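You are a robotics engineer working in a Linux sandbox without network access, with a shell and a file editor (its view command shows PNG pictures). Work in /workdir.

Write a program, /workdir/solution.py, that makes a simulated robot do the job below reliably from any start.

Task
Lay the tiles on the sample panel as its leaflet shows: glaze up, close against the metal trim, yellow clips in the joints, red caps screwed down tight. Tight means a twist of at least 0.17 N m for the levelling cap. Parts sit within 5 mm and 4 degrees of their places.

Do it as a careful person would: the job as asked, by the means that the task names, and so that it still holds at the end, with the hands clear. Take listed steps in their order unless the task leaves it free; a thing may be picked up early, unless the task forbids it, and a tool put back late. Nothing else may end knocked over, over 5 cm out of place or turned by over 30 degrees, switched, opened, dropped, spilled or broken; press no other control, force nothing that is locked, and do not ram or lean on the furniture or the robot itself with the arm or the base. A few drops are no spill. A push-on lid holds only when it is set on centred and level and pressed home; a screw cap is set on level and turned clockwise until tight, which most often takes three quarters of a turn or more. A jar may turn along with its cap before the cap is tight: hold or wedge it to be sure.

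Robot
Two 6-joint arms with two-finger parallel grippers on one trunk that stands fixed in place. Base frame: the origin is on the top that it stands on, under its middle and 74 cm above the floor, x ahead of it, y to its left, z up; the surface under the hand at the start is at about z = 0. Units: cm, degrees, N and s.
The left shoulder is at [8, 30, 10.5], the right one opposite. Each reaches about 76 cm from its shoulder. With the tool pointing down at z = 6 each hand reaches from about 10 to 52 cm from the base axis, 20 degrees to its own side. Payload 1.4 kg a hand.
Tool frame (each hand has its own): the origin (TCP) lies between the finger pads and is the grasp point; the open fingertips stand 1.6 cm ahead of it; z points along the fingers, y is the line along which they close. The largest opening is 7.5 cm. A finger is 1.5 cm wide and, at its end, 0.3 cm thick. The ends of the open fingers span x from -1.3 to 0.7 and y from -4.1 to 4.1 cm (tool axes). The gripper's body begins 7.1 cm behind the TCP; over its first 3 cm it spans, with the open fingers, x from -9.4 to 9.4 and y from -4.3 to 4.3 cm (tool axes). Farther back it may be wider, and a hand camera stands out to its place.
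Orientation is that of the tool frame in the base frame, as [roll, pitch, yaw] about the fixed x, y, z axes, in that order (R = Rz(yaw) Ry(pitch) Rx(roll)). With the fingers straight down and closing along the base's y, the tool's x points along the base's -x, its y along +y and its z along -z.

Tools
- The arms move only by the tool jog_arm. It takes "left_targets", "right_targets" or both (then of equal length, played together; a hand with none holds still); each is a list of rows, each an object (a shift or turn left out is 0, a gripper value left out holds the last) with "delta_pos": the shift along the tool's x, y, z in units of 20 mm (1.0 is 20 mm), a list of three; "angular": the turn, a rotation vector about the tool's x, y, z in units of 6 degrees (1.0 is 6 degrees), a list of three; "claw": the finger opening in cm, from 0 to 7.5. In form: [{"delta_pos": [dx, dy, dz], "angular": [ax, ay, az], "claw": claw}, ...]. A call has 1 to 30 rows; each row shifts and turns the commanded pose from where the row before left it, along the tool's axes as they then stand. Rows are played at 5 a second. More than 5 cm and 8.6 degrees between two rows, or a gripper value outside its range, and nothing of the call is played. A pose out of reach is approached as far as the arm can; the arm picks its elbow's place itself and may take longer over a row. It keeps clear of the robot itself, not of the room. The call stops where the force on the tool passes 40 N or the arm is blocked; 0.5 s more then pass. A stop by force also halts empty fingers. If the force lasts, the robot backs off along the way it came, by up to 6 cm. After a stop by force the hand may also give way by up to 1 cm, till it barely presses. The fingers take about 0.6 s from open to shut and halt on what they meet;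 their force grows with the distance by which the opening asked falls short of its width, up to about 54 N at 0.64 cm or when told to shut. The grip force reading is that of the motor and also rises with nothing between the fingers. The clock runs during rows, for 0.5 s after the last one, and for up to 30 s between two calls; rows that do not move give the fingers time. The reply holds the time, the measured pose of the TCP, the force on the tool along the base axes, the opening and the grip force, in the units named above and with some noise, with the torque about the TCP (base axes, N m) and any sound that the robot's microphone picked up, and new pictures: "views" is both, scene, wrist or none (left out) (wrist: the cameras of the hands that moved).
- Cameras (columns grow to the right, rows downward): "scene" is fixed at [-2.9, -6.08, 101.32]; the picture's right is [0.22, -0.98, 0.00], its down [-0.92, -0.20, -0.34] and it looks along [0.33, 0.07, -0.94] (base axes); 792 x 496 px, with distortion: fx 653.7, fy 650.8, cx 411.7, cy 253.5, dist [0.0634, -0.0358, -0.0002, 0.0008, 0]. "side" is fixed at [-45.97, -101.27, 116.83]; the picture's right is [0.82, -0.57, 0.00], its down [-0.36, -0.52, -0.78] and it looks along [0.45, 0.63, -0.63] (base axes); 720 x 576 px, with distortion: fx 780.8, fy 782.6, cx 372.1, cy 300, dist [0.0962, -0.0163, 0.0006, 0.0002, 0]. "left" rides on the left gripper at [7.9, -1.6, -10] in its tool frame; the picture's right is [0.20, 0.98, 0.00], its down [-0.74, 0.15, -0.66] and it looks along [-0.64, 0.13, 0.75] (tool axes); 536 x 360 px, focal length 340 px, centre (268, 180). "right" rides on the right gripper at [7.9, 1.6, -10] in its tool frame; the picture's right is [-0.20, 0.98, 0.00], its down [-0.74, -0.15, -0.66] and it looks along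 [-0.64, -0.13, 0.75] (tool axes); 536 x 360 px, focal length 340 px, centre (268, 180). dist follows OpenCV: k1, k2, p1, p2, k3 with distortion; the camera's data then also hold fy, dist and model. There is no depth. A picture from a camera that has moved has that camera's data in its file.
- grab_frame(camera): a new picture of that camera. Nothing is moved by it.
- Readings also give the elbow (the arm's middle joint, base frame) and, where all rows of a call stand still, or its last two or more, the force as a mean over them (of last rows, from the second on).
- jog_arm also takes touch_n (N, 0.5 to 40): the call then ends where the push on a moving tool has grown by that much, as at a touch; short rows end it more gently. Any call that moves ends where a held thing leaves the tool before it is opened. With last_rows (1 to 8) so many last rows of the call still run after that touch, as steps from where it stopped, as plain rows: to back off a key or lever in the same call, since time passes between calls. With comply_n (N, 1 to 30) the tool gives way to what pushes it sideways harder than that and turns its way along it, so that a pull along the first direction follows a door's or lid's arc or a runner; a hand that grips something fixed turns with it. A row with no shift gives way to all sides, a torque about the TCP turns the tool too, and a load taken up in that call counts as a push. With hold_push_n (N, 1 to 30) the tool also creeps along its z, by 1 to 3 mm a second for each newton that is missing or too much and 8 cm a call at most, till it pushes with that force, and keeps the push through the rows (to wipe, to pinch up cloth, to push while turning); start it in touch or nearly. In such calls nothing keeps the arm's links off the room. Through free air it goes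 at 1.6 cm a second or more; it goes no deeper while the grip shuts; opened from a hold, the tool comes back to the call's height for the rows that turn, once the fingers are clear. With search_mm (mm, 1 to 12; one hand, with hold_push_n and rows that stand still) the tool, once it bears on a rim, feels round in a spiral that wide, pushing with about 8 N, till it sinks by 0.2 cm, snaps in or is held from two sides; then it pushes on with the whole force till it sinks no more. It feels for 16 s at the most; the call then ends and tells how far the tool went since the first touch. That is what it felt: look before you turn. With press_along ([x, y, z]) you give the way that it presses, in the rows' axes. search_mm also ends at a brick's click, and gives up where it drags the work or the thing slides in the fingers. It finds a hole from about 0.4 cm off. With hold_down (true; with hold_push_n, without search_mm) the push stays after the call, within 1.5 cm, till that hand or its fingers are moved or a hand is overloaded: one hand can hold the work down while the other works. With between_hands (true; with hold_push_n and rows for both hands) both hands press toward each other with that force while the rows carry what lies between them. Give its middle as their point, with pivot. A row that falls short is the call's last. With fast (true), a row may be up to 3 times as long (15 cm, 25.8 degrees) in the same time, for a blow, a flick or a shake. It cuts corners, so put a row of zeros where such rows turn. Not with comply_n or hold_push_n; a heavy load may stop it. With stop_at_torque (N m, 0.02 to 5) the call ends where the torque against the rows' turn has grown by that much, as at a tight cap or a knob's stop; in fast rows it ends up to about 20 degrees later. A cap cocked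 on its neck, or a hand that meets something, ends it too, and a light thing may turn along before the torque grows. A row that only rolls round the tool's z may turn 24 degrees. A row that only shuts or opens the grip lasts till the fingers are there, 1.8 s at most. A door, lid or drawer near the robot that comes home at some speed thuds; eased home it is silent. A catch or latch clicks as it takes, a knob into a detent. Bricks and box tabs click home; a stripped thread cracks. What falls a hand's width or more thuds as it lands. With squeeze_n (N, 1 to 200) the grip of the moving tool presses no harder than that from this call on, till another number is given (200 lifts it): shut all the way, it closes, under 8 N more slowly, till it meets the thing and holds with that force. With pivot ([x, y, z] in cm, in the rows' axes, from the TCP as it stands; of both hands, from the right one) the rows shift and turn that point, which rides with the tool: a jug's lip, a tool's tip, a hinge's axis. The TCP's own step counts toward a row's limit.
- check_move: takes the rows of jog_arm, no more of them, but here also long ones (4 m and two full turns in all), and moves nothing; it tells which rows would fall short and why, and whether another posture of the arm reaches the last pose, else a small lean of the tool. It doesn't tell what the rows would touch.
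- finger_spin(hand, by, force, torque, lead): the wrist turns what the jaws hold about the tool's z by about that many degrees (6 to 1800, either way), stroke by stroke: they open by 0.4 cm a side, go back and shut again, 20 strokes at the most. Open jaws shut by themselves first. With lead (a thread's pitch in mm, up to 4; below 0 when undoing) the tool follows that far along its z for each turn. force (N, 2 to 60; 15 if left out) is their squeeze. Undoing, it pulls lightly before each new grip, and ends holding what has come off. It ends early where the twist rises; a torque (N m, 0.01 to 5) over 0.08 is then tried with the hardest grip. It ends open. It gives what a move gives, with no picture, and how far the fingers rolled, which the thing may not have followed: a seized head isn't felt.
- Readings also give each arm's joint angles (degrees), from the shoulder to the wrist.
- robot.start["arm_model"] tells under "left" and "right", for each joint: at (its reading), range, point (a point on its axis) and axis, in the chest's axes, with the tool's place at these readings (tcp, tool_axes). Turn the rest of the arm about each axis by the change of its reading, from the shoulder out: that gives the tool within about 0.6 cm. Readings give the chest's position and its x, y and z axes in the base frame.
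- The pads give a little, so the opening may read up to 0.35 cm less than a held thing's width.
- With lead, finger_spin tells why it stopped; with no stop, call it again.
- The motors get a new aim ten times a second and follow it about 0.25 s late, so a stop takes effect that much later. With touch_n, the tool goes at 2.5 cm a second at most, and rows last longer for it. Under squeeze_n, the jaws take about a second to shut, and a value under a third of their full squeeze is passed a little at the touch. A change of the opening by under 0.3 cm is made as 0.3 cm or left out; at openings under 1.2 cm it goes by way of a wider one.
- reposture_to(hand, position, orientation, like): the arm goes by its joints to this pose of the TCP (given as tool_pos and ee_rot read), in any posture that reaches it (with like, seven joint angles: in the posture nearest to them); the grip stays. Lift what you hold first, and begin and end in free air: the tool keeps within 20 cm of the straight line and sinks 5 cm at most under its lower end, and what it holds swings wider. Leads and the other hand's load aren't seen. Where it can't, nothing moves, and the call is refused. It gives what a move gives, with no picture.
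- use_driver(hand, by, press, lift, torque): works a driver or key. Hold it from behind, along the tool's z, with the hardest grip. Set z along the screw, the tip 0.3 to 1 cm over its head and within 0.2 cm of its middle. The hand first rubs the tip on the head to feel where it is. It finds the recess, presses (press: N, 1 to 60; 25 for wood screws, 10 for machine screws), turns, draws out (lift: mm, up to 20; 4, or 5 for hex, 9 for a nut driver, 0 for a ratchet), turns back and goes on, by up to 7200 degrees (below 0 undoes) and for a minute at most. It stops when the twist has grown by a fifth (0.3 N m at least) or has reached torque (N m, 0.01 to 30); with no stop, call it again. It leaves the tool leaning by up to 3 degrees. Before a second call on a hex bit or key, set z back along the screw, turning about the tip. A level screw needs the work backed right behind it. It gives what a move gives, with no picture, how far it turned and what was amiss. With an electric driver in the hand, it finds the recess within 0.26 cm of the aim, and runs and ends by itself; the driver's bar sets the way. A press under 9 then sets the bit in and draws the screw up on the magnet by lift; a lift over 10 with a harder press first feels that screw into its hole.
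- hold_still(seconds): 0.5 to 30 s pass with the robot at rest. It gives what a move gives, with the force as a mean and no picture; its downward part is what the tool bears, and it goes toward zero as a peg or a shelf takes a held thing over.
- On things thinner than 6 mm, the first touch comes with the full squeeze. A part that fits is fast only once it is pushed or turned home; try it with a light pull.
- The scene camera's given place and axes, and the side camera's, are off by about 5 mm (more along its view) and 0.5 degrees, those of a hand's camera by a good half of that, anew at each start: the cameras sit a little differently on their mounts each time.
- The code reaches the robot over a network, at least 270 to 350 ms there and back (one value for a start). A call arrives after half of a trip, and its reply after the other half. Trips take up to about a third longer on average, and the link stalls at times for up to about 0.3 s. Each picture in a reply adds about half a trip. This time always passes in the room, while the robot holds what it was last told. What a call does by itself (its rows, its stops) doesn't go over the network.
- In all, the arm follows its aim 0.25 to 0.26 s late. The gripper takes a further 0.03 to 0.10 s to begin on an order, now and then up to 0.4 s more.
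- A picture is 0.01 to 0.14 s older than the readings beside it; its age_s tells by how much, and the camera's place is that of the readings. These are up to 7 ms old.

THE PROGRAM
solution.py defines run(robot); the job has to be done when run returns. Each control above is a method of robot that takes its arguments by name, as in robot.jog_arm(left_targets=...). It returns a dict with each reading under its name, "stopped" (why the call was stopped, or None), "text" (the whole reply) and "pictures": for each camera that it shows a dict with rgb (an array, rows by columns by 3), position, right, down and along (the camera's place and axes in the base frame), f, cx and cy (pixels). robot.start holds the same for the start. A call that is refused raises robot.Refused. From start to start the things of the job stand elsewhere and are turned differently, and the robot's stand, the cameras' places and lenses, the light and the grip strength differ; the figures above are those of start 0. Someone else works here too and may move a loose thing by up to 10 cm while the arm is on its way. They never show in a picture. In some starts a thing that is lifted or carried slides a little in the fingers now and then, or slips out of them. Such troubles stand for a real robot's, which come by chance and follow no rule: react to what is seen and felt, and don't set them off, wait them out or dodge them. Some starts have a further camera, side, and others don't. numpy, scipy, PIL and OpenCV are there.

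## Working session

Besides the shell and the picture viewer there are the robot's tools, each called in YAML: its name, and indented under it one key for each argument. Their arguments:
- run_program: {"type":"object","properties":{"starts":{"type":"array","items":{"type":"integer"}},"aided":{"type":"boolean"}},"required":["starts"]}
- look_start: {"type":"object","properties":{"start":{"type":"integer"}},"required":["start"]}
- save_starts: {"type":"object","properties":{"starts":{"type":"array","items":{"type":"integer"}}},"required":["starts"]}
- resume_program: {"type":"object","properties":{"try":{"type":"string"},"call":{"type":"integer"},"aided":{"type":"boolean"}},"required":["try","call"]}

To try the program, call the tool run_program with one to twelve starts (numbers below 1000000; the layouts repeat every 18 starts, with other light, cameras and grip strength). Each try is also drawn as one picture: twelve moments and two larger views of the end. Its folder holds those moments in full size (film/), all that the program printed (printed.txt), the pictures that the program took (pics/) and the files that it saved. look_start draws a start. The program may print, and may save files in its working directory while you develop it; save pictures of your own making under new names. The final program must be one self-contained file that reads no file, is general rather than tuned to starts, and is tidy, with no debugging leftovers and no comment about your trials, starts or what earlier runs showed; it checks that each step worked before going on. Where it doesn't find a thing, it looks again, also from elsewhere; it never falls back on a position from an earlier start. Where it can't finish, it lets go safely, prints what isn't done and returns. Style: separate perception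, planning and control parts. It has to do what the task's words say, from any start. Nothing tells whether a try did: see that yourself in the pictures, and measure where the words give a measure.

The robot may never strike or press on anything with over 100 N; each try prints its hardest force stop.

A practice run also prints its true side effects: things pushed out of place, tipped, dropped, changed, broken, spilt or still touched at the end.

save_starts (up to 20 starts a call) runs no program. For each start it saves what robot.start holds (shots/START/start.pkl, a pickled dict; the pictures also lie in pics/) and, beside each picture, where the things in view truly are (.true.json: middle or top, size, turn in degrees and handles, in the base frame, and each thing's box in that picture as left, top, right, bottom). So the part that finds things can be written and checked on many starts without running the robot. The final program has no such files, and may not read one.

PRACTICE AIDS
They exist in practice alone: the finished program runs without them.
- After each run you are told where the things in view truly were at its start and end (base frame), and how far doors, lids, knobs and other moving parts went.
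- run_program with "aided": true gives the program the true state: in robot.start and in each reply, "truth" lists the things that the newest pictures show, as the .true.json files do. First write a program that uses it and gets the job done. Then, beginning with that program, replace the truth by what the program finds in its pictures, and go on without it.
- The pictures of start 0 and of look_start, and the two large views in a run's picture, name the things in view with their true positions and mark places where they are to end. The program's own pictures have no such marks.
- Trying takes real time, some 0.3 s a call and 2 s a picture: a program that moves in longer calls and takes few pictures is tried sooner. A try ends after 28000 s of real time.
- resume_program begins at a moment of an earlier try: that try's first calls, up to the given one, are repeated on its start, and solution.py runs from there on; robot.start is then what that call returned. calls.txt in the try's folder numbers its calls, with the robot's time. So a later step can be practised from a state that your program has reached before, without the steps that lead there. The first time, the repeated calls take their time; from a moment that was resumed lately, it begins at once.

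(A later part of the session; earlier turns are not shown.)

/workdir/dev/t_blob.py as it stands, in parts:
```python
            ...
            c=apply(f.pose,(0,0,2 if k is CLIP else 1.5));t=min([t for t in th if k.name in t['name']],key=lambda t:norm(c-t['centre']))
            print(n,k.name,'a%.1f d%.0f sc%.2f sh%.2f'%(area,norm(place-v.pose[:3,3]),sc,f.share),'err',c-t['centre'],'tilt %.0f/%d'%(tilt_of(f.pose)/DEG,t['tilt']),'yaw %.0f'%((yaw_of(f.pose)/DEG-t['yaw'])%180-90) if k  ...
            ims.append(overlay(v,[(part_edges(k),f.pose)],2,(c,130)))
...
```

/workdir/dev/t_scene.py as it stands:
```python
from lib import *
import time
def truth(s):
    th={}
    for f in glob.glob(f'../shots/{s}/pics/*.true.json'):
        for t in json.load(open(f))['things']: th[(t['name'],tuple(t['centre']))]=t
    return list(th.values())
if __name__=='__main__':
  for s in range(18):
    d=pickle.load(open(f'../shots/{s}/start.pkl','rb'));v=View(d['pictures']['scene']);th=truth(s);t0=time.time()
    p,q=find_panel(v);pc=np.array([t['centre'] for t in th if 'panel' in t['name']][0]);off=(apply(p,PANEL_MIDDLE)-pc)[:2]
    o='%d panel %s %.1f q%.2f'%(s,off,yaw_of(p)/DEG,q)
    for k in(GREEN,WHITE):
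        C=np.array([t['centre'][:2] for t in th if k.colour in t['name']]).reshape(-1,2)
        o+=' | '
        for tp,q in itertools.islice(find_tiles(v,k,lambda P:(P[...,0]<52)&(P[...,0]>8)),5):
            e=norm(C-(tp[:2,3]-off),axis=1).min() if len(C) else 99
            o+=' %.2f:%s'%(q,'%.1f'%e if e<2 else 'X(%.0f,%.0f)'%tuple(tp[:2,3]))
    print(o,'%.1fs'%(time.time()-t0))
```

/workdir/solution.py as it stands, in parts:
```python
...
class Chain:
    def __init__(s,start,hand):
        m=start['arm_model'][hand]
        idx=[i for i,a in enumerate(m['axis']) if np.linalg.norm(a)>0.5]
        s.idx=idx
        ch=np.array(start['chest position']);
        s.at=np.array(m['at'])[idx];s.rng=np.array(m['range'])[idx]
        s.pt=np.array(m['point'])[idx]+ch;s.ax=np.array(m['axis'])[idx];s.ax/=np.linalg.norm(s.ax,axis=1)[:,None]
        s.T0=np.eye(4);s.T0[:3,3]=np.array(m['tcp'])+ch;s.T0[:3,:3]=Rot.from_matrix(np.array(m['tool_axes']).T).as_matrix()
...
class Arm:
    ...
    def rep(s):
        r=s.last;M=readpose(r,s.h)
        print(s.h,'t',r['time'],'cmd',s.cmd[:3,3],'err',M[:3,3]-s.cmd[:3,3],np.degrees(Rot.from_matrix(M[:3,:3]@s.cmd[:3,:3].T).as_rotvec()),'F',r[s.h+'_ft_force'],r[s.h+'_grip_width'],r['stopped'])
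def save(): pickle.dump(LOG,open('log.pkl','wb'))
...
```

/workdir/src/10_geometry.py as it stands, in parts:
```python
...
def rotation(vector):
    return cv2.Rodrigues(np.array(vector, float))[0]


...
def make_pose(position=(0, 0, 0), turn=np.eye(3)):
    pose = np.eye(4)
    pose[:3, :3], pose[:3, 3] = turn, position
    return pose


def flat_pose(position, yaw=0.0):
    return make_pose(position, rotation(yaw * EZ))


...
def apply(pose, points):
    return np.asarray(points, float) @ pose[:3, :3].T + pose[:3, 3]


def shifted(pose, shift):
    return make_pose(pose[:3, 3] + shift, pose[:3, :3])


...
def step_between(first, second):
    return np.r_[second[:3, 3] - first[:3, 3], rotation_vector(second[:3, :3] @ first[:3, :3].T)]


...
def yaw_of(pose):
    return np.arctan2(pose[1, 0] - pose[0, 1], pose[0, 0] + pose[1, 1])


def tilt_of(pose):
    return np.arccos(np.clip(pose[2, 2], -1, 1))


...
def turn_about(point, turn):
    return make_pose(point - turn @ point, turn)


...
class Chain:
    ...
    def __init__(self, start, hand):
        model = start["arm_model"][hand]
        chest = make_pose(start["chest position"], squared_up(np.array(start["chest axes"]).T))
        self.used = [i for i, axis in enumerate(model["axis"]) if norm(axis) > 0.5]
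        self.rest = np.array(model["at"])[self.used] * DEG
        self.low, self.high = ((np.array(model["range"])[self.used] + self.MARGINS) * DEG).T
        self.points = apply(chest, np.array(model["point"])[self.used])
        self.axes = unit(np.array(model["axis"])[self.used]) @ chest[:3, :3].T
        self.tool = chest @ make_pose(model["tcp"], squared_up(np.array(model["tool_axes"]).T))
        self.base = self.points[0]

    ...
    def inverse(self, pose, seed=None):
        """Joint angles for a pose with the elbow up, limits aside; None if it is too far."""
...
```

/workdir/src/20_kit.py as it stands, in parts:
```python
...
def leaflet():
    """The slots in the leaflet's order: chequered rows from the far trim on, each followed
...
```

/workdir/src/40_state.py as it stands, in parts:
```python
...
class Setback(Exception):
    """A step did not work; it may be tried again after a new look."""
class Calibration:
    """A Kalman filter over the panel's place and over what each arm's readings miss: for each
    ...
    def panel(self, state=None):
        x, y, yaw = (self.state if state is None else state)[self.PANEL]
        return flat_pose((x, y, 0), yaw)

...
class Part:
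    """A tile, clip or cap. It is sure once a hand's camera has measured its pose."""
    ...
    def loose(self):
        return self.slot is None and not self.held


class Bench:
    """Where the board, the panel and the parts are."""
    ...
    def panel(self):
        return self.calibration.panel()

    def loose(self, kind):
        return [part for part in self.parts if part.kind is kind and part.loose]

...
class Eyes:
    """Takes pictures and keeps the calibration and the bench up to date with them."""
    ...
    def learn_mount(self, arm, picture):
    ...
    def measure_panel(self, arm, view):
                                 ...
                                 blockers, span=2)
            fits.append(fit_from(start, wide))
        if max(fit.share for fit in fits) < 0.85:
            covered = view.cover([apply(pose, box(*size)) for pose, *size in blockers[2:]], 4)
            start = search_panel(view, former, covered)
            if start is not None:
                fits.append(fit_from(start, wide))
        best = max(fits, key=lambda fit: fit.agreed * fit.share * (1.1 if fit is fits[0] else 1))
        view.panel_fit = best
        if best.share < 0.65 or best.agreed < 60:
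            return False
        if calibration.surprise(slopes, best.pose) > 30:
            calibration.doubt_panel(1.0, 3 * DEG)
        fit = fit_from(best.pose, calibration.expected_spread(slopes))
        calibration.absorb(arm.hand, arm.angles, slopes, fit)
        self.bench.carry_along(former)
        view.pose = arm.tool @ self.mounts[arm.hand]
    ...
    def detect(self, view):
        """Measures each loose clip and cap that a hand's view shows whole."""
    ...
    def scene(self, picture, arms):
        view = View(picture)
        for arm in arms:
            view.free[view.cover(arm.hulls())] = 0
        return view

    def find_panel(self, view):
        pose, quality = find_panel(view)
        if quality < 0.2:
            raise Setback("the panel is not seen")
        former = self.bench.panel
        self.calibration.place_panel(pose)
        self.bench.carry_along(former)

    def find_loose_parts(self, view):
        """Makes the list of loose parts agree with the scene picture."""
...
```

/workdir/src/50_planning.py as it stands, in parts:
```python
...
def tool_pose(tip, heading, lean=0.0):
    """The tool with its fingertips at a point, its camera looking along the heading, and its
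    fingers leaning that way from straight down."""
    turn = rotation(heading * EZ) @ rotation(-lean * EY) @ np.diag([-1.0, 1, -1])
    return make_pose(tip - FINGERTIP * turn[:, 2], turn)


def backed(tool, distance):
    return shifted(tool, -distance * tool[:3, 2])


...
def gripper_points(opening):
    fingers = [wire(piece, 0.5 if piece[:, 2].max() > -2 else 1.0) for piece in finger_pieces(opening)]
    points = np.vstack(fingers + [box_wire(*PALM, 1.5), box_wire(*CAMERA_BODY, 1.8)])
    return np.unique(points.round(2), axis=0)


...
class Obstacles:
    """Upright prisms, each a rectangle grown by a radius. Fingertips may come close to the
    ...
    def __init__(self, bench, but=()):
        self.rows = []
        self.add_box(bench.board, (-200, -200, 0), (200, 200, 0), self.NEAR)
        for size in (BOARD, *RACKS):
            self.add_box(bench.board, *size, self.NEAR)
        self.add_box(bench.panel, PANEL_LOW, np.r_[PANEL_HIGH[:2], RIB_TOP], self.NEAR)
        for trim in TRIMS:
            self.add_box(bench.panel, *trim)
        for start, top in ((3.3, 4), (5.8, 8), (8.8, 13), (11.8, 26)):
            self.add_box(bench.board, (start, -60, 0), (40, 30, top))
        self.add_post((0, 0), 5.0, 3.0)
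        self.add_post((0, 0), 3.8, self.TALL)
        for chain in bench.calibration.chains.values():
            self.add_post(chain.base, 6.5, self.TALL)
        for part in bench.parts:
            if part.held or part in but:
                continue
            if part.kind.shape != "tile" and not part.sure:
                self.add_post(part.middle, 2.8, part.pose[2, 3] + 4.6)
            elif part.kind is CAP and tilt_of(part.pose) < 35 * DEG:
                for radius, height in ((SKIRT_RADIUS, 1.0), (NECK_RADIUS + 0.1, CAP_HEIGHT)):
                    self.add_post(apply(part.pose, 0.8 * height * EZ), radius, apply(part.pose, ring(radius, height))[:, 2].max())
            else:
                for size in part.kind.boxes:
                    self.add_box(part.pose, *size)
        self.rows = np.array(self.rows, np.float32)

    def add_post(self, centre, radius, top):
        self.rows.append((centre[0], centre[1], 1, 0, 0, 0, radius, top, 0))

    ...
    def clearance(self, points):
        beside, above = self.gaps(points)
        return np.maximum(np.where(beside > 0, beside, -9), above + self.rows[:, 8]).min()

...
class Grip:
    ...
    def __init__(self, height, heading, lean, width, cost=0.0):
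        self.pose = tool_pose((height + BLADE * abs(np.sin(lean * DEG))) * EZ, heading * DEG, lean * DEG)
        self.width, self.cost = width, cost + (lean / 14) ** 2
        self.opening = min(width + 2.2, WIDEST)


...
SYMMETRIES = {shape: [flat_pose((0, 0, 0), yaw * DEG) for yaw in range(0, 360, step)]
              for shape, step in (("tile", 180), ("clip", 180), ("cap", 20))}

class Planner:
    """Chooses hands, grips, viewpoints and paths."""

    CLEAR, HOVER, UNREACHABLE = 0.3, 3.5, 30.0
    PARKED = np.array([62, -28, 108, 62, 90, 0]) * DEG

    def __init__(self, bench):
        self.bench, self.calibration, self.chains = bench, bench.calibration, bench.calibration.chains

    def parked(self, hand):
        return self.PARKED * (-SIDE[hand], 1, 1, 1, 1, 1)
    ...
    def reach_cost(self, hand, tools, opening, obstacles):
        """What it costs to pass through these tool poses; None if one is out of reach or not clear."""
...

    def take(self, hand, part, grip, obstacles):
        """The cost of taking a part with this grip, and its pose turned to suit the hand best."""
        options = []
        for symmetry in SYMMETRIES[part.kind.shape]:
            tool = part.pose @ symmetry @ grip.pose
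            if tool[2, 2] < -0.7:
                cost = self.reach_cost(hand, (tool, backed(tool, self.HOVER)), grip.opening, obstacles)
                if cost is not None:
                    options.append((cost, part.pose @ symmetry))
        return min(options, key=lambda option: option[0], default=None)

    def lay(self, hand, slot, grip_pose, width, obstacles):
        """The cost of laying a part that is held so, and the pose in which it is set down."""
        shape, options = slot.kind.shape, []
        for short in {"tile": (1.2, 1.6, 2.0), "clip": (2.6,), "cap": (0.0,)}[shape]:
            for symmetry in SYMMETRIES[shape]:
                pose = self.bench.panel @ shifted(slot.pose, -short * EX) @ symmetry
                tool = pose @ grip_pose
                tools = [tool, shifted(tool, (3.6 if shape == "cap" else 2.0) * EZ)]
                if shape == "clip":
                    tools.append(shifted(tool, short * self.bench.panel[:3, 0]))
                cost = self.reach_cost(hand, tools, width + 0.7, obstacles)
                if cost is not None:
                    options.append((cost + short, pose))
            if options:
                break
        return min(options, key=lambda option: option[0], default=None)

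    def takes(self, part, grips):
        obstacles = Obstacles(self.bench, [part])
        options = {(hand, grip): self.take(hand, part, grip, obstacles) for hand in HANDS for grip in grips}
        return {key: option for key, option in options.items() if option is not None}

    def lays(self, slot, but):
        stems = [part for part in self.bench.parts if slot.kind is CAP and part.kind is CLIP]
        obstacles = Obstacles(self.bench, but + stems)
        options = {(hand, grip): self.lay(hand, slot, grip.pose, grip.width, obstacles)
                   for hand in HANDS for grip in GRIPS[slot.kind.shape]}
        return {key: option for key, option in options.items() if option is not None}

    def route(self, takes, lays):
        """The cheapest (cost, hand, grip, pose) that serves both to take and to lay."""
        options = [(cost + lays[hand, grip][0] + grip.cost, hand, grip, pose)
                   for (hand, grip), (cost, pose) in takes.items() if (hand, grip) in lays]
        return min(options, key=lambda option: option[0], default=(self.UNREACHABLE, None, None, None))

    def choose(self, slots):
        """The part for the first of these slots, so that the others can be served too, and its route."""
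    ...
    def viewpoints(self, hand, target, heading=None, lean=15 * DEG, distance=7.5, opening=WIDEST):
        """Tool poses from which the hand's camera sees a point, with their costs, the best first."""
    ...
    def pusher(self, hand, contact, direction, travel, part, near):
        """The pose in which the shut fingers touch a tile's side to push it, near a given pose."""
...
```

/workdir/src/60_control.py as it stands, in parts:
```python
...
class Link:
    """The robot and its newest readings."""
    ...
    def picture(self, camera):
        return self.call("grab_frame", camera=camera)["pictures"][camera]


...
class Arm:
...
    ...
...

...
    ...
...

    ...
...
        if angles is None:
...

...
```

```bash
    """One pose a row along a run of poses, easing in and out. speed is in cm a row."""
    steps = np.array([step_between(first, second) for first, second in zip(poses, poses[1:])])
    efforts = np.maximum(norm(steps[:, :3], axis=1) / speed, norm(steps[:, 3:], axis=1) / (7.5 * DEG))
    marks = np.r_[0, np.cumsum(efforts + 1e-9)]
    if marks[-1] < 0.5:
        return [poses[-1]]
    strides = np.r_[0.5, np.ones(int(np.ceil(max(0, marks[-1] - 0.9)))), 0.4]
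    places = np.interp(np.cumsum(strides) / strides.sum() * marks[-1], marks, np.arange(len(poses)))
    return [between(poses[int(p)], poses[int(p) + 1], p % 1) for p in places[:-1]] + [poses[-1]]


class Arm:
    """One arm. Its methods take true poses of the tool; the command is kept in the readings' terms."""

    def __init__(self, link, hand, planner):
        self.link, self.hand, self.planner = link, hand, planner
        self.calibration, self.chain = planner.calibration, planner.chains[hand]
        self.command, self.trim = self.reading, np.zeros(6)
        self.load, self.in_hand = None, np.eye(4)

    @property
    def reading(self):
        roll, pitch, yaw = np.array(self.link.readings[f"{self.hand}_ee_rot"]) * DEG
        return make_pose(self.link.readings[f"{self.hand}_tool_pos"],
                         rotation(yaw * EZ) @ rotation(pitch * EY) @ rotation(roll * EX))

    @property
    def angles(self):
        return np.array(self.link.readings[f"{self.hand}_joint angles"])[self.chain.used] * DEG

    @property
    def opening(self):
        return float(self.link.readings[f"{self.hand}_grip_width"])

    @property
    def tool(self):
        return self.calibration.tool(self.hand, self.angles, self.reading)

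    def hulls(self):
        """Rough convex pieces of the whole arm."""
        points, ball = self.chain.forward(self.angles)[1], box((-3.5,) * 3, (3.5,) * 3)
        links = [np.vstack([first + ball, second + ball]) for first, second in zip(points, points[1:])]
        return links + [apply(self.reading, gripper_points(WIDEST))]

    def play(self, commands, claw=None, **options):
        """Sends the commands, one a row. Gives why the robot stopped, or None."""
        rows = []
        for before, after in zip([self.command] + commands, commands):
            step = step_between(np.eye(4), inv(before) @ after)
            rows.append({"delta_pos": (step[:3] / 2).tolist(), "angular": (step[3:] / (6 * DEG)).tolist()})
        if claw is not None:
            rows[0]["claw"] = float(np.clip(claw, 0, WIDEST))
        for first in range(0, len(rows), 30):
            reply = self.link.call("jog_arm", **{f"{self.hand}_targets": rows[first:first + 30]}, **options)
            self.command = commands[first:first + 30][-1]
            if reply["stopped"]:
                self.command, self.trim = self.reading, np.zeros(6)
                return reply["stopped"]
        return None

    def run(self, commands, claw=None, **options):
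        stop = self.play(commands, claw, **options)
        if stop:
            raise Setback(f"the {self.hand} arm stopped: {stop}")

    def command_for(self, tool):
        angles = self.calibration.angles_for(self.hand, tool, self.angles)
        if angles is None or self.chain.slack(angles) < -2.5 * DEG:
            raise Setback(f"a pose is out of the {self.hand} arm's reach")
        return nudged(self.chain.forward(angles)[0], self.trim)

    def straight(self, tools, speed):
        commands = [self.command]
        for tool in tools:
            commands += paced([commands[-1], self.command_for(tool)], speed)
        return commands[1:]

    def glide(self, *tools, speed=1.0, claw=None, wait=0):
        """Moves in straight lines through the poses."""
        commands = self.straight(tools, speed)
        self.run(commands + commands[-1:] * wait, claw)

    def settle(self, tool, tolerance=0.08, tries=3):
        """Trims the command until the tool stands at a pose in free air."""
        for _ in range(tries):
            error = step_between(self.tool, tool)
            if norm(error[:2]) < tolerance and abs(error[2]) < 1.5 * tolerance and norm(error[3:]) < 0.8 * DEG:
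                return
            self.correct(tool, 0.8)
            self.glide(tool)

    def correct(self, tool, gain=1.0):
        """Notes how far the tool trails a pose that it was sent to, for the moves that follow."""
        lag = step_between(self.reading, self.command)
        if norm(lag[:3]) > 1.5 or norm(lag[3:]) > 4 * DEG:
            raise Setback(f"the {self.hand} hand is held up")
        self.trim += gain * (lag - self.trim)

    def advance(self, tool, direction, lead):
        """Pushes on to a pose with the command at most so far ahead. Gives how far the tool stays short."""
        ahead = 0.1
        while True:
            self.glide(shifted(tool, ahead * direction), speed=0.35)
            short = (tool - self.tool)[:3, 3] @ direction
            if short < 0.07 or ahead >= lead:
                return short
            ahead = min(lead, ahead + short + 0.05)

    def relax(self):
        """Takes the command back to where the tool is, so that it presses on nothing."""
        self.run(paced([self.command, self.reading], 1.0))
        self.trim = np.zeros(6)

    def grip(self, opening, **options):
        self.run([self.command], opening, **options)

    def travel(self, goal, claw=None):
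        """Goes over all things to a posture."""
        start = self.chain.inverse(self.command, self.angles)
        load = None if self.load is None else apply(self.in_hand, part_points(self.load.kind))
        runs = self.planner.path(self.hand, self.angles if start is None else start, goal, max(self.opening, claw or 0), load)
        commands, regrip = [self.command], None
        for number, postures in enumerate(runs):
            poses = [commands[-1]] + [self.chain.forward(angles)[0] for angles in postures[1:]]
            commands += paced(poses, 3.0 if len(postures) > 8 else 1.6)
        self.trim = np.zeros(6)
        self.run(commands[1:] + commands[-1:], claw)
        self.correct(None, 0.0)

    def go_to(self, tool, claw=None):
        angles = self.planner.posture(self.hand, tool)
        if angles is None:
            raise Setback(f"a pose is out of the {self.hand} arm's reach")
        self.travel(angles, claw)

    def park(self):
        goal = self.planner.parked(self.hand)
        if np.abs(self.angles - goal).max() > 5 * DEG:
            self.travel(goal)


E
sed -i 's/^import itertools/import functools\nimport itertools/' src/10_geometry.py
cd dev && cat > t_plan.py <<'E'
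from lib import *
from t_scene import truth
import time,sys
def world(s):
    d=pickle.load(open(f'../shots/{s}/start.pkl','rb'));th=truth(s)
    cal=Calibration(d);b=Bench(cal);pc=np.array([t['centre'] for t in th if 'panel' in t['name']][0])
    P=flat_pose((pc[0]+8.7,pc[1]+15.3,0));cal.place_panel(P);b.board=P
    for k,sg in((GREEN,1),(WHITE,-1)):
        for x in(7.5,-.7,-8.9):b.parts.append(Part(k,flat_pose((pc[0]+x,pc[1]+27.5*sg,1.75)),True))
    for t in th:
        k=CLIP if 'clip' in t['name'] else CAP if 'cap' in t['name'] else None
        if k is None:continue
        R=rotation((t['yaw']+90)*DEG*EZ)
        R=R@rotation(100*DEG*EX) if t['tilt']>60 else rotation(-t['tilt']*DEG*EY)@R
        b.parts.append(Part(k,make_pose(t['centre']-R[:,2]*(2 if k is CLIP else 1.5),R),True))
    return d,cal,b,Planner(b)
if __name__=='__main__':
  for s in map(int,sys.argv[1:]):
    d,cal,b,pl=world(s);slots=leaflet();o=str(s);t0=time.time()
    for i,sl in enumerate(slots):
        part,hand,grip,pose=pl.choose([x for x in slots[i:] if x.kind is sl.kind])
        if hand: o+=' %s%s%d%s'%(sl.kind.name[:2],hand[0].upper(),round(np.arcsin(-grip.pose[2,0]*-1)/DEG),'n' if grip.width==1 else '')
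        else: o+=' %s**(%.0f,%.0f)'%(sl.kind.name[:2],*part.pose[:2,3])
        part.pose=b.panel@sl.pose;part.slot=sl
    print(o,'%.0fs'%(time.time()-t0))
  print(pl.chains['left'].forward(pl.parked('left'))[:2])
E
(python t_plan.py 0 1 2 3 4 5 6 7 8 > /tmp/a.txt &  python t_plan.py 9 10 11 12 13 14 15 16 17 > /tmp/b.txt; wait); head -9 /tmp/a.txt; cat /tmp/b.txt
```

```text
0 grL0 whR-16 clL0 clL-10 wh**(46,-18) grL-8 clL24 clR-10 gr**(46,37) whR-8 caL0 caL-12 caL0 caL-12 5s
1 grL0 whR-16 clL12 clL-10 wh**(46,-18) grL-8 clL0 clL-10 gr**(46,37) whR-8 caL0 caL-12 caL0 caL-12 5s
2 grL0 whR-16 clL0 cl**(18,32) wh**(46,-18) grL-8 cl**(18,26) cl**(17,15) gr**(46,37) whR-8 caL0 caL-12 caL0 caR-12 5s
3 grL0 whR-16 clL24 clL-10 wh**(46,-18) grL-8 clL0 clL-10 gr**(46,37) whR-8 caL0 caL-12 caL0 caR-12 5s
4 grL0 whR-16 clL0 clL-10 wh**(46,-18) grL-8 clL0 cl**(19,25) gr**(46,37) whR-8 caL0 caL-12 caL0 caR-12 5s
5 grL0 whR-16 clL0 clL-10 wh**(46,-18) grL-8 cl**(18,30) cl**(18,22) gr**(46,37) whR-8 caL0 caL-12 caL0 caR-12 6s
6 grL0 whR-8 clL0 clL-10 wh**(46,-23) grL-8 clL0 cl**(18,34) gr**(46,32) whR0 caL0 caR-12 caL0 caR0 6s
7 grL0 whR-16 clL0 clL-10 wh**(46,-18) grL-8 clL0 cl**(19,32) gr**(46,37) whR-8 caL0 caL-12 caL0 caR-12 6s
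8 grL-8 whR-8 clL0 clR-10 wh**(46,-28) gr**(46,27) clL0 clR-30 grL0 whR0 caL-12 caR-12 caL-12 caR0 6s
9 grL0 whR-16 clL0 clR-30 wh**(46,-18) grL-8 cl**(18,27) cl**(18,13) gr**(46,37) whR-8 caL0 caL-12 caL0 caR-12 5s
10 grL0 whR-8 clL12 clL-10 wh**(46,-23) grL-8 clL0 clR0 gr**(46,32) whR0 caL0 caR-12 caL0 caR0 5s
11 grL0 whR-16 clL12 clL-10 wh**(46,-18) grL-8 clL0 clL-10 gr**(46,37) whR-8 caL0 caL-12 caL0 caR-12 5s
12 grL0 whR-16 clL0 clL-10 wh**(46,-18) grL-8 cl**(19,32) cl**(19,27) gr**(46,37) whR-8 caL0 caL-12 caL0 caR-12 5s
13 grL0 whL-8 clL0 clL0 whL-16 grL0 clL0 clL0 gr**(46,47) wh**(46,-8) caL0 caL0 caL0 caL0 5s
14 grL0 whL-16 clL24 clL0 wh**(46,-16) grL0 clL0 clL0 gr**(46,40) whR-8 caL0 caL-12 caL0 caR-12 6s
15 grL0 whR-16 clL12 clL-10 wh**(46,-18) grL-8 clL0 clL-10 gr**(46,37) whR-8 caL0 caL-12 caL0 caR-12 5s
16 grL0 whR-16 clL0 clL-10 wh**(46,-18) grL-8 clL0 cl**(18,28) gr**(46,37) whR-8 caL0 caL-12 caL0 caR-12 6s
17 grL0 whR-16 clL0 clL-10 wh**(46,-18) grL-8 clL0 clL-10 gr**(46,37) whR-8 caL0 caL-12 caL0 caR-12 6s
(array([[-0.37, -0.88,  0.29, 17.28],
       [-0.7 ,  0.47,  0.54, 51.21],
       [-0.62,  0.  , -0.79, 22.32],
       [ 0.  ,  0.  ,  0.  ,  1.  ]]), array([[ 6.  , 30.  ,  6.4 ],
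       [ 6.94, 31.76, 10.49],
       [ 1.13, 20.82, 33.8 ],
       [11.96, 41.2 , 43.97],
       [15.55, 47.98, 40.57],
       [15.11, 47.15, 35.35]]))
```

```bash
cd /workdir && python - <<'E'
s=open('/workdir/src/50_planning.py').read()
s=s.replace("((3.3, 4), (5.8, 8), (8.8, 13), (11.8, 26))","((3.3, 1.5), (4.4, 4), (6.2, 8), (8.8, 13), (11.8, 26))")
s=s.replace("self.opening = min(width + 2.2, WIDEST)","self.opening = min(width + (2.8 if width < 2 else 2.2), WIDEST)")
a=s.index("    def take(self");b=s.index("    def lay(self")
s=s[:a]+'''    def take(self, hand, part, grip, obstacles):
        """The cost of taking a part with this grip, and the tool's pose in the part's frame. A light
        part may be taken askew, since the pads turn it square as they shut."""
        options = []
        for skews in SKEWS[part.kind.shape]:
            for symmetry, skew in itertools.product(SYMMETRIES[part.kind.shape], skews):
                relative = symmetry @ grip.pose @ turn_about(0.7 * EZ, rotation(np.array(skew) * DEG))
                tool = part.pose @ relative
                if tool[2, 2] < -0.7:
                    cost = self.reach_cost(hand, (tool, backed(tool, self.HOVER)), grip.opening, obstacles)
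                    if cost is not None:
                        options.append((cost + (norm(skew) / 14) ** 2, relative))
            if options or grip.width == STEM[1]:
                break
        return min(options, key=lambda option: option[0], default=None)

'''+s[b:]
s=s.replace('''

class Planner:''','''SKEWS = {"tile": [[(0, 0, 0)]],
         "clip": [[(0, 0, 0)], list(itertools.product((0, -15, 15), (0,), (0, -18, 18))),
                  list(itertools.product((0, -25, 25), (0,), (0, -30, 30)))],
         "cap": [[(0, 0, 0)], [(-15, 0, 0), (15, 0, 0)]]}


class Planner:''')
s=s.replace("self.add_post(chain.base, 6.5, self.TALL)","self.add_post(chain.base, 5.8, self.TALL)")
s=s.replace("""        options = [(cost + lays[hand, grip][0] + grip.cost, hand, grip, pose)
                   for (hand, grip), (cost, pose) in takes.items() if (hand, grip) in lays]""","""        options = [(cost + lays[hand, grip][0] + grip.cost, hand, grip, relative)
                   for (hand, grip), (cost, relative) in takes.items() if (hand, grip) in lays]""")
s=s.replace("The cheapest (cost, hand, grip, pose) that","The cheapest (cost, hand, grip, tool's pose at the part) that")
open('/workdir/src/50_planning.py','w').write(s)
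s=open('/workdir/src/60_control.py').read()
s=s.replace('''            self.correct(tool, 0.8)
''','''            self.correct(0.8)
''').replace('''    def correct(self, tool, gain=1.0):
        """Notes how far the tool trails a pose that it was sent to, for the moves that follow."""''','''    def correct(self, gain=1.0):
        """Notes how far the tool trails its command in free air, for the moves that follow."""''').replace("self.trim += gain * (lag - self.trim)","self.trim = self.trim + gain * (lag - self.trim)").replace("self.correct(None, 0.0)","self.correct(0.5)")
s=s.replace('''        commands, regrip = [self.command], None
        for number, postures in enumerate(runs):''','''        commands = [self.command]
        for postures in runs:''')
open('/workdir/src/60_control.py','w').write(s)
E
cat > src/70_job.py <<'E'
# ======================================================================================
# The job
# ======================================================================================

class Job:
    """Works through the leaflet, checking each step and trying it again after a setback."""

    ATTEMPTS = 7

    def __init__(self, robot):
        self.link = Link(robot)
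        self.bench = Bench(Calibration(robot.start))
        self.planner, self.eyes = Planner(self.bench), Eyes(self.link, self.bench)
        self.arms = {hand: Arm(self.link, hand, self.planner) for hand in HANDS}
        self.slots = leaflet()

    # ---- Looking ----

    def use(self, hand):
        """That hand's arm, with the other one out of its way."""
        for other in HANDS:
            if other != hand:
                self.arms[other].park()
        return self.arms[hand]

    def scan(self, panel_too=False):
        """Looks over the whole bench with both arms aside."""
        for arm in self.arms.values():
            arm.park()
        view = self.eyes.scene(self.link.picture("scene"), self.arms.values())
        if panel_too:
            self.eyes.find_panel(view)
        self.eyes.find_loose_parts(view)

    def prepare(self):
        """Finds the kit, and learns how each arm and its camera stand to the panel."""
        start = self.link.robot.start["pictures"]
        self.eyes.find_panel(self.eyes.scene(start["scene"], self.arms.values()))
        self.bench.board = self.bench.panel
        for hand, arm in self.arms.items():
            self.eyes.learn_mount(arm, start[hand])
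        self.scan(panel_too=True)
        self.bench.board = self.bench.panel
        for hand in ("right", "left"):
            self.calibrate(self.use(hand))

    def calibrate(self, arm):
        side, seen = SIDE[arm.hand], 0
        stations = [(-11, 5, -10, 15), (-9, 2, -70, 15), (-12, 8, 30, 0), (-13, 0, -35, 30), (-8, 9, 0, 15)]
        for x, y, heading, lean in stations:
            target = apply(self.bench.panel, (x, PANEL_MIDDLE[1] + side * y, RIB_TOP))
            options = self.planner.viewpoints(arm.hand, target, side * heading * DEG, lean * DEG, 9.0)
            if options:
                arm.go_to(options[0][1], claw=WIDEST if seen == 0 else 4.0 / seen)
                seen += self.eyes.look(arm, learn_mount=True).shows_panel
            if seen == 3:
                return
        if seen == 0:
            raise Setback(f"the {arm.hand} hand does not see the panel")

    def inspect(self, part):
        """Looks at a part from near by, if need be from several sides, until its pose is measured."""
        options = sorted(((cost + 0.04 * norm(part.middle - arm.chain.base), arm.hand, tool) for arm in self.arms.values()
                          for cost, tool in self.planner.viewpoints(arm.hand, part.middle)), key=lambda option: option[0])
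        for _ in range(3):
            if not options:
                break
            _, hand, tool = options[0]
            arm = self.use(hand)
            arm.go_to(tool, claw=WIDEST)
            view = self.eyes.look(arm)
            self.eyes.detect(view)
            if part.sure or self.eyes.measure(view, part, 1.5) if part.kind.shape == "tile" else part.sure:
                return
            options = [option for option in options if norm(step_between(tool, option[2])[3:]) > 40 * DEG]
        self.bench.parts.remove(part)

    # ---- Fetching a part ----

    def fetch(self, slot):
        """Takes a part for the slot into a hand that can lay it."""
        while slot.kind.shape != "tile":
            unsure = [part for part in self.bench.loose(slot.kind) if not part.sure]
            if not unsure:
                break
            self.inspect(unsure[0])
        if not self.bench.loose(slot.kind):
            raise Setback(f"no loose {slot.kind.name} is found")
        waiting = [other for other in self.slots if other.kind is slot.kind and other.part is None and other is not slot]
        part, hand, grip, relative = self.planner.choose([slot] + waiting)
        if hand is None:
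            raise Setback("no route")
        arm = self.use(hand)
        self.take(arm, part, grip, relative)
        return arm

    def take(self, arm, part, grip, relative):
        hover = backed(part.pose @ relative, Planner.HOVER)
        arm.go_to(hover, claw=grip.opening)
        for _ in range(3):
            view = self.eyes.look(arm)
            if not self.eyes.measure(view, part, 0.6 if part.sure else 1.8):
                part.sure = False
                raise Setback(f"the {part.kind.name} is not where it was")
            tool = part.pose @ relative
            hover = backed(tool, Planner.HOVER)
            if norm(step_between(arm.tool, hover)[:3]) < 1.5:
                break
            arm.go_to(hover)
        arm.glide(hover, backed(tool, 1.2))
        arm.correct()
        arm.glide(tool, speed=0.6)
        arm.settle(tool, 0.12, tries=1)
        arm.grip(0.0)
        if not grip.width - 0.5 < arm.opening < grip.width + 0.4:
            part.sure = False
            arm.grip(grip.opening)
            raise Setback(f"the fingers miss the {part.kind.name}")
        arm.load, arm.in_hand, part.held = part, inv(grip.pose), True
        arm.glide(shifted(tool, 1.5 * EZ), speed=0.6)

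    def release(self, arm, slot, opening):
        part = arm.load
        part.pose, part.held, part.slot = arm.tool @ arm.in_hand, False, slot
        arm.load = None
        if slot is not None:
            slot.part = part
        arm.grip(opening)

    def bring(self, arm, slot, offset):
        """Carries the held part to an offset from where it is to be set down, and measures there
        how it is held. Gives the pose to set it down in, in the panel's frame."""
        for _ in range(3):
            stems = [part for part in self.bench.parts if slot.kind is CAP and part.kind is CLIP]
            option = self.planner.lay(arm.hand, slot, inv(arm.in_hand), arm.opening, Obstacles(self.bench, stems))
            if option is None:
                raise Setback(f"the {slot.kind.name} cannot be laid as it is held")
            local = inv(self.bench.panel) @ option[1]
            arm.go_to(self.holding(arm, shifted(local, offset)))
            view = self.eyes.look(arm)
            off = step_between(self.bench.panel @ shifted(local, offset), arm.load.pose)
            if norm(off[:3]) < 0.8 and norm(off[3:]) < 6 * DEG:
                return local, view
        raise Setback(f"the {slot.kind.name} does not come to its place")

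    def holding(self, arm, local):
        """The tool's pose that gives the held part this pose in the panel's frame."""
        return self.bench.panel @ local @ inv(arm.in_hand)

    def error_of(self, slot):
        """How far the slot's part is off its place, in the panel's frame: shift, turn and tilt."""
        local = inv(self.bench.panel) @ slot.part.pose
        return local[:3, 3] - slot.pose[:3, 3], (yaw_of(local) + np.pi / 2) % np.pi - np.pi / 2, tilt_of(local)

    # ---- Tiles ----

    def lay_tile(self, arm, slot):
        """Sets the tile down a finger's room short of its place, coming in from its free end."""
        local, _ = self.bring(arm, slot, np.array([0, -0.5, 1.5]))
        arm.correct()
        arm.glide(self.holding(arm, shifted(local, (0, -0.5, 0.35))), self.holding(arm, shifted(local, (0, 0, 0.3))), speed=0.5)
        arm.settle(self.holding(arm, shifted(local, (0, 0, 0.3))))
        arm.glide(self.holding(arm, shifted(local, (0, 0, -0.15))), speed=0.3, wait=1)
        arm.relax()
        self.release(arm, slot, TILE[0] + 0.7)
        slot.part.pose = flat_pose(np.r_[slot.part.pose[:2, 3], RIB_TOP], yaw_of(slot.part.pose))
        arm.glide(shifted(arm.tool, 1.8 * EZ), speed=0.6)
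        self.push(arm, slot, 0)

    def push(self, arm, slot, axis):
        """Pushes a tile towards the far trim (axis 0) or the left trim (axis 1) with shut fingers."""
        part, direction = slot.part, self.bench.panel[:3, axis]
        travel = 0.05 - self.error_of(slot)[0][axis]
        option = self.planner.pusher(arm.hand, part.pose[:3, 3] - direction * TILE[axis] / 2, direction, travel, part, arm.tool)
        if option is None:
            raise Setback("the tile cannot be reached for a push")
        touching = option[1]
        ready = shifted(touching, -0.7 * direction)
        arm.go_to(shifted(ready, 1.5 * EZ), claw=0.0)
        arm.correct()
        arm.glide(ready, speed=0.5)
        arm.correct()
        short = arm.advance(shifted(touching, travel * direction), direction, 1.2)
        part.pose = shifted(part.pose, (travel - short) * direction)
        away = shifted(arm.tool, -0.5 * direction)
        arm.glide(away, shifted(away, 3.0 * EZ), claw=None)

    def check_tile(self, arm, slot):
        view = self.eyes.look(arm)
        self.eyes.measure(view, slot.part, 0.6)

    # ---- Clips ----

    def lay_clip(self, arm, slot):
        """Sets the clip down in its lane and slides its foot under the tile."""
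        local, _ = self.bring(arm, slot, np.array([0, 0, 1.6]))
        local = local @ make_pose(turn=local[:3, :3].T @ rotation(1.0 * DEG * EY) @ local[:3, :3])
        arm.correct()
        arm.glide(self.holding(arm, shifted(local, 0.55 * EZ)), speed=0.5)
        self.eyes.look(arm)
        arm.settle(self.holding(arm, shifted(local, 0.55 * EZ)), 0.06)
        arm.glide(self.holding(arm, shifted(local, -0.15 * EZ)), speed=0.3, wait=1)
        self.eyes.look(arm)
        home = make_pose(slot.pose[:3, 3] - 0.15 * EZ, local[:3, :3])
        arm.advance(self.holding(arm, home), self.bench.panel[:3, 0], 0.9)
        arm.relax()
        self.release(arm, slot, 1.8)
        arm.glide(shifted(arm.tool, 3.2 * EZ), speed=0.8)

    def check_clip(self, arm, slot):
        view = self.eyes.look(arm)
        self.eyes.measure(view, slot.part, 0.45)

    # ---- The whole ----

    def fill(self, slot):
        arm = self.fetch(slot)
        if slot.kind.shape == "tile":
            self.lay_tile(arm, slot)
            self.check_tile(arm, slot)
        elif slot.kind is CLIP:
            self.lay_clip(arm, slot)
            self.check_clip(arm, slot)


E
cat > dev/hook.py <<'E'
# ---- dev hook ----
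import pickle,os,time,traceback,sys,types,base64,zlib
np.set_printoptions(precision=2,suppress=True,linewidth=220)
SHOTS=[];JOB=[None];CALLS=[0];TRACE=[]
def T_():return JOB[0].link.readings.get('time',0)
def P_(*a):print('[%d %.0f]'%(CALLS[0],T_()),*a,flush=True)
def sdeg(s):return np.r_[s[:3],s[3:]/DEG]
def truth_local(reply,kind,guess):
    th=reply.get('truth') or []
    if isinstance(th,dict):th=th.get('things',[])
    pn=[t for t in th if 'panel' in t['name']]
    if pn:JOB[0].tp=flat_pose((*pn[0]['centre'][:2],0),(pn[0]['yaw']+90)*DEG)@make_pose((8.7,15.3,0))
    c=[t for t in th if kind.name.split()[0] in t['name']]
    if not c or not hasattr(JOB[0],'tp'):return ''
    L=[apply(inv(JOB[0].tp),t['centre']) for t in c];g=apply(inv(JOB[0].bench.panel)@guess,(0,0,kind.corners[:,2].max()/2))
    i=int(np.argmin([norm(l-g) for l in L]));return 'est-true %s true %s yaw %.0f tilt %d'%(g-L[i],L[i],c[i]['yaw'],c[i]['tilt'])
_call=Link.call
def call(self,control,**k):
    CALLS[0]+=1;r=_call(self,control,**k)
    if r.get('stopped'):P_('STOP',r['stopped'])
    TRACE.append((CALLS[0],control,k,{a:b for a,b in r.items() if a not in('pictures',)}))
    if r.get('pictures'):self.last=r
    return r
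Link.call=call
_look=Eyes.look
def look(self,arm,**k):
    before=arm.tool;ih=arm.in_hand.copy();rec=dict(hand=arm.hand,before=before,in_hand0=ih,load=arm.load and arm.load.kind.name,panel0=self.bench.panel,parts=[(p.kind.name,p.pose.copy(),p.sure,p.slot is not None,p.held) for p in self.bench.parts])
    try:v=_look(self,arm,**k)
    finally:
        rec.update(call=CALLS[0],reply=self.link.last,opening=arm.opening,mount=self.mounts.get(arm.hand),tool=arm.tool,panel=self.bench.panel,in_hand=arm.in_hand,angles=arm.angles,reading=arm.reading);SHOTS.append(rec)
    f=getattr(v,'panel_fit',None);o='look#%d %s'%(len(SHOTS)-1,arm.hand[0])
    if f:o+=' panel %d/%d %s corr %s'%(f.agreed,f.looked,'' if v.shows_panel else 'REJ',sdeg(step_between(inv(rec['panel0'])@before,inv(self.bench.panel)@arm.tool)))
    if arm.load is not None:o+=' | held %d/%d d %s %s'%(v.load_fit.agreed,v.load_fit.looked,sdeg(step_between(ih,arm.in_hand)),truth_local(self.link.last,arm.load.kind,arm.load.pose))
    P_(o);return v
Eyes.look=look
_measure=Eyes.measure
def measure(self,view,part,*a,**k):
    b=part.pose;ok=_measure(self,view,part,*a,**k);f=view.part_fit
    P_('  measure',part.kind.name,ok,'%d/%d'%(f.agreed,f.looked),'d',sdeg(step_between(b,f.pose)),truth_local(self.link.last,part.kind,f.pose),('ERR %s %.1f %.1f'%((lambda e:(e[0],e[1]/DEG,e[2]/DEG))(JOB[0].error_of(part.slot))) if part.slot else ''));return ok
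Eyes.measure=measure
_note=Bench.note
def note(self,kind,pose,sure):
    if sure:P_('  detect',kind.name,pose[:3,3],'tilt %.0f'%(tilt_of(pose)/DEG),truth_local(JOB[0].link.last,kind,pose))
    return _note(self,kind,pose,sure)
Bench.note=note
_adv=Arm.advance
def advance(self,tool,d,lead,*a,**k):
    r=_adv(self,tool,d,lead,*a,**k);P_('  advance short %.2f'%r,'lag',sdeg(step_between(self.reading,self.command)),'F',self.link.readings[self.hand+'_ft_force']);return r
Arm.advance=advance
_relax=Arm.relax
def relax(self,*a,**k):
    P_('  relax lag',sdeg(step_between(self.reading,self.command)),'F',self.link.readings[self.hand+'_ft_force'],'load at',(inv(JOB[0].bench.panel)@self.tool@self.in_hand)[:3,3]);return _relax(self,*a,**k)
Arm.relax=relax
def state_of(job):
    b=job.bench;c=b.calibration
    return dict(calls=CALLS[0],state=c.state,cov=c.covariance,seen=c.last_seen_from,board=b.board,mounts=job.eyes.mounts,
      parts=[(KINDS.index(p.kind),{k:v for k,v in vars(p).items() if k not in('kind','slot')},job.slots.index(p.slot) if p.slot else None) for p in b.parts],
      slots=[{k:v for k,v in vars(s).items() if k not in('kind','part','pose')} for s in job.slots],
      arms={h:(a.command,a.trim,b.parts.index(a.load) if a.load else None,a.in_hand) for h,a in job.arms.items()},
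      start={k:job.link.robot.start[k] for k in('arm_model','chest position','chest axes')} if not hasattr(job,'start0') else job.start0)
def restore(job,d):
    b=job.bench;c=b.calibration;CALLS[0]=d['calls'];job.start0=d['start']
    c.state,c.covariance,c.last_seen_from,b.board,job.eyes.mounts=d['state'],d['cov'],d['seen'],d['board'],d['mounts']
    for s,v in zip(job.slots,d['slots']):vars(s).update(v)
    for k,v,s in d['parts']:
        p=Part(KINDS[k],v['pose']);vars(p).update(v);b.parts.append(p)
        if s is not None:p.slot=job.slots[s];p.slot.part=p
    for h,(cm,tr,l,ih) in d['arms'].items():
        a=job.arms[h];a.command,a.trim,a.in_hand=cm,tr,ih;a.load=None if l is None else b.parts[l]
def checkpoint(name):
    P_('== checkpoint',name);pickle.dump(state_of(JOB[0]),open('ck_%03d.pkl'%CALLS[0],'wb'))
def make_job(robot):
    d=pickle.loads(zlib.decompress(base64.b64decode(RESUME))) if RESUME else None
    if d:
        for k,v in d['start'].items():robot.start[k]=v
    job=JOB[0]=Job(robot);job.link.last=robot.start
    if d:restore(job,d)
    return job
def dump():
    pickle.dump(SHOTS,open('shots.pkl','wb'));pickle.dump(TRACE,open('trace.pkl','wb'))
E
cat > dev/build.py <<'E'
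import sys,glob,base64,zlib
# build.py final | build.py script.py [checkpoint.pkl]
s=''.join(open(f).read() for f in sorted(glob.glob('/workdir/src/*.py'))).rstrip()+'\n'
if sys.argv[1]!='final':
    s+='\nRESUME=%r\n'%(base64.b64encode(zlib.compress(open(sys.argv[2],'rb').read())).decode() if len(sys.argv)>2 else None)
    s+=open('/workdir/dev/hook.py').read()+open(sys.argv[1]).read()
compile(s,'s','exec');open('/workdir/solution.py','w').write(s)
E
cat > dev/x1.py <<'E'
def run(robot):
    job=make_job(robot)
    try:
        job.prepare();checkpoint('prepared')
        P_([(p.kind.name,p.pose[:3,3]) for p in job.bench.parts]);P_({k:v for k,v in job.link.last.items() if k not in('pictures','truth','text')}.keys())
        for slot in job.slots[:4]:
            job.fill(slot);checkpoint(str(slot))
        arm=job.arms['left']
        arm.go_to(tool_pose(np.array([24,30,9.]),60*DEG))
        for tip,hd,ln in (((18,32,3),90,0),((18,32,3),45,0),((16,30,3),90,0),((14,30,3),90,0),((18,30,3),0,0),((21,30,3),0,0),((18,30,3),0,-24),((12,30,3),90,0)):
            T=tool_pose(np.array(tip,float),hd*DEG,ln*DEG);st=step_between(np.eye(4),inv(arm.command)@T)
            r=robot.check_move(left_targets=[{'delta_pos':(st[:3]/2).tolist(),'angular':(st[3:]/6/DEG).tolist()}])
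            q=arm.chain.inverse(T);P_(tip,hd,ln,None if q is None else q/DEG,'%.1f'%Obstacles(job.bench,job.bench.parts).clearance(apply(T,gripper_points(3.0))),r['text'][:260],[k for k in r if k!='text'] if hd==45 else '')
    except Exception:traceback.print_exc(file=sys.stdout)
    dump()
E
cd dev; (python t_plan.py 0 2 4 5 6 7 8 > /tmp/a.txt &  python t_plan.py 9 12 13 14 16 > /tmp/b.txt; wait); head -7 /tmp/a.txt; head -5 /tmp/b.txt; cd ..; python dev/build.py dev/x1.py
```

```text
0 grL0 whR-16 clL12 clL-10 whL-24 grL-8 clL0 clR-10 grL-8 whR-8 caL0 caL-12 caL0 caL-12 8s
2 grL0 whR-16 clL0 clL-10 whL-24 grL-8 clL0 cl**(17,15) grL-8 whR-8 caL0 caL-12 caL0 caR-12 8s
4 grL0 whR-16 clL0 clL-10 whL-24 grL-8 clL0 clL-10 grL-8 whR-8 caL0 caL-12 caL0 caR-12 7s
5 grL0 whR-16 clL0 clL-10 whL-24 grL-8 clL0 clR-30 grL-8 whR-8 caL0 caL-12 caL0 caR-12 9s
6 grL0 whR-8 clL0 clL-10 whR-24 grL-8 clL0 clR0 grL0 whR0 caL0 caR-12 caL0 caR0 7s
7 grL0 whR-16 clL0 clL-10 whL-24 grL-8 clL0 clR-10 grL-8 whR-8 caL0 caL-12 caL0 caR-12 8s
8 grL-8 whR-8 clL0 clR-10 whR-16 grL-16 clL0 clR-30 grL0 whR0 caL-12 caR-12 caL-12 caR0 8s
9 grL0 whR-16 clL0 clL-10 whL-24 grL-8 clL0 cl**(18,13) grL-8 whR-8 caL0 caL-12 caL0 caR-12 7s
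12 grL0 whR-16 clL0 clL-10 whL-24 grL-8 clL0 clR-10 grL-8 whR-8 caL0 caL-12 caL0 caR-12 8s
13 grL0 whL-8 clL0 clL0 whL-16 grL-8 clL0 clL0 grL0 whR-16 caL0 caL0 caL0 caL0 6s
14 grL0 whR-24 clL24 clL0 whL-16 grL0 clL0 clL0 grL0 whR-8 caL0 caL-12 caL0 caR-12 7s
16 grL0 whR-16 clL0 clL-10 whL-24 grL-8 clL0 clR-10 grL-8 whR-8 caL0 caL-12 caL0 caR-12 7s
```

run_program:
  starts: [0]
  aided: true

```text
start 0: the program ran to its end; ended at 0 s after 0 calls; force stops 0; side effects: none; picture: runs/006_start0/film.png
truly, at the start (base frame, cm): tile sample panel middle [38.5, 9.5, 2.7], turned -90.0 degrees; green brick tile middle [46.0, 37.0, 2.2], turned -90.0 degrees; white brick tile middle [46.0, -18.0, 2.2], turned -90.0 degrees; white brick tile middle [37.8, -18.0, 2.2], turned -90.0 degrees; green brick tile middle [37.8, 37.0, 2.2], turned -90.0 degrees; green brick tile middle [29.6, 37.0, 2.2], turned -90.0 degrees; white brick tile middle [29.6, -18.0, 2.2], turned -90.0 degrees; levelling clip middle [19.6, 35.0, 2.9], turned 61.0 degrees; levelling clip middle [23.0, 27.5, 2.9], turned -90.0 degrees; levelling clip middle [24.2, 22.5, 2.9], turned -28.0 degrees; levelling clip middle [17.9, 17.9, 2.5], turned 113.0 degrees; levelling cap middle [18.3, 5.3, 2.1], turned -112.0 degrees; levelling cap middle [18.7, -2.3, 2.2], turned -138.0 degrees; levelling cap middle [23.0, -8.5, 2.4], turned -90.0 degrees; levelling cap middle [11.9, -15.2, 1.5], turned 164.0 degrees; tile sample kit board middle [34.5, 9.5, 0.9], turned -90.0 degrees
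truly, at the end (base frame, cm): tile sample panel middle [38.5, 9.5, 2.7], turned -90.0 degrees; green brick tile middle [46.0, 37.0, 2.2], turned -90.0 degrees; white brick tile middle [46.0, -18.0, 2.2], turned -90.0 degrees; white brick tile middle [37.8, -18.0, 2.2], turned -90.0 degrees; green brick tile middle [37.8, 37.0, 2.2], turned -90.0 degrees; green brick tile middle [29.6, 37.0, 2.2], turned -90.0 degrees; white brick tile middle [29.6, -18.0, 2.2], turned -90.0 degrees; levelling clip middle [19.6, 35.0, 2.9], turned 61.0 degrees; levelling clip middle [23.0, 27.5, 2.9], turned -90.0 degrees; levelling clip middle [24.2, 22.5, 2.9], turned -28.0 degrees; levelling clip middle [17.9, 17.9, 2.5], turned 113.0 degrees; levelling cap middle [18.3, 5.3, 2.1], turned -112.0 degrees; levelling cap middle [18.7, -2.3, 2.2], turned -138.0 degrees; levelling cap middle [23.0, -8.5, 2.4], turned -90.0 degrees; levelling cap middle [11.9, -15.2, 1.5], turned 164.0 degrees; tile sample kit board middle [34.5, 9.5, 0.9], turned -90.0 degrees
Traceback (most recent call last):
  File "solution.py", line 1935, in run
    job.prepare();checkpoint('prepared')
    ~~~~~~~~~~~^^
  File "solution.py", line 1668, in prepare
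    self.scan(panel_too=True)
    ~~~~~~~~~^^^^^^^^^^^^^^^^
  File "solution.py", line 1655, in scan
    arm.park()
    ~~~~~~~~^^
  File "solution.py", line 1624, in park
    self.travel(goal)
    ~~~~~~~~~~~^^^^^^
  File "solution.py", line 1606, in travel
    runs = self.planner.path(self.hand, self.angles if start is None else start, goal, max(self.opening, claw or 0), load)
  File "solution.py", line 1460, in path
    return [up] * (heights[0] > 0.05) + [across] + [down[::-1]] * (heights[-1] > 0.05)
           ~~~~~^~~~~~~~~~~~~~~~~~~~~
TypeError: can't multiply sequence by non-int of type 'numpy.bool'
```

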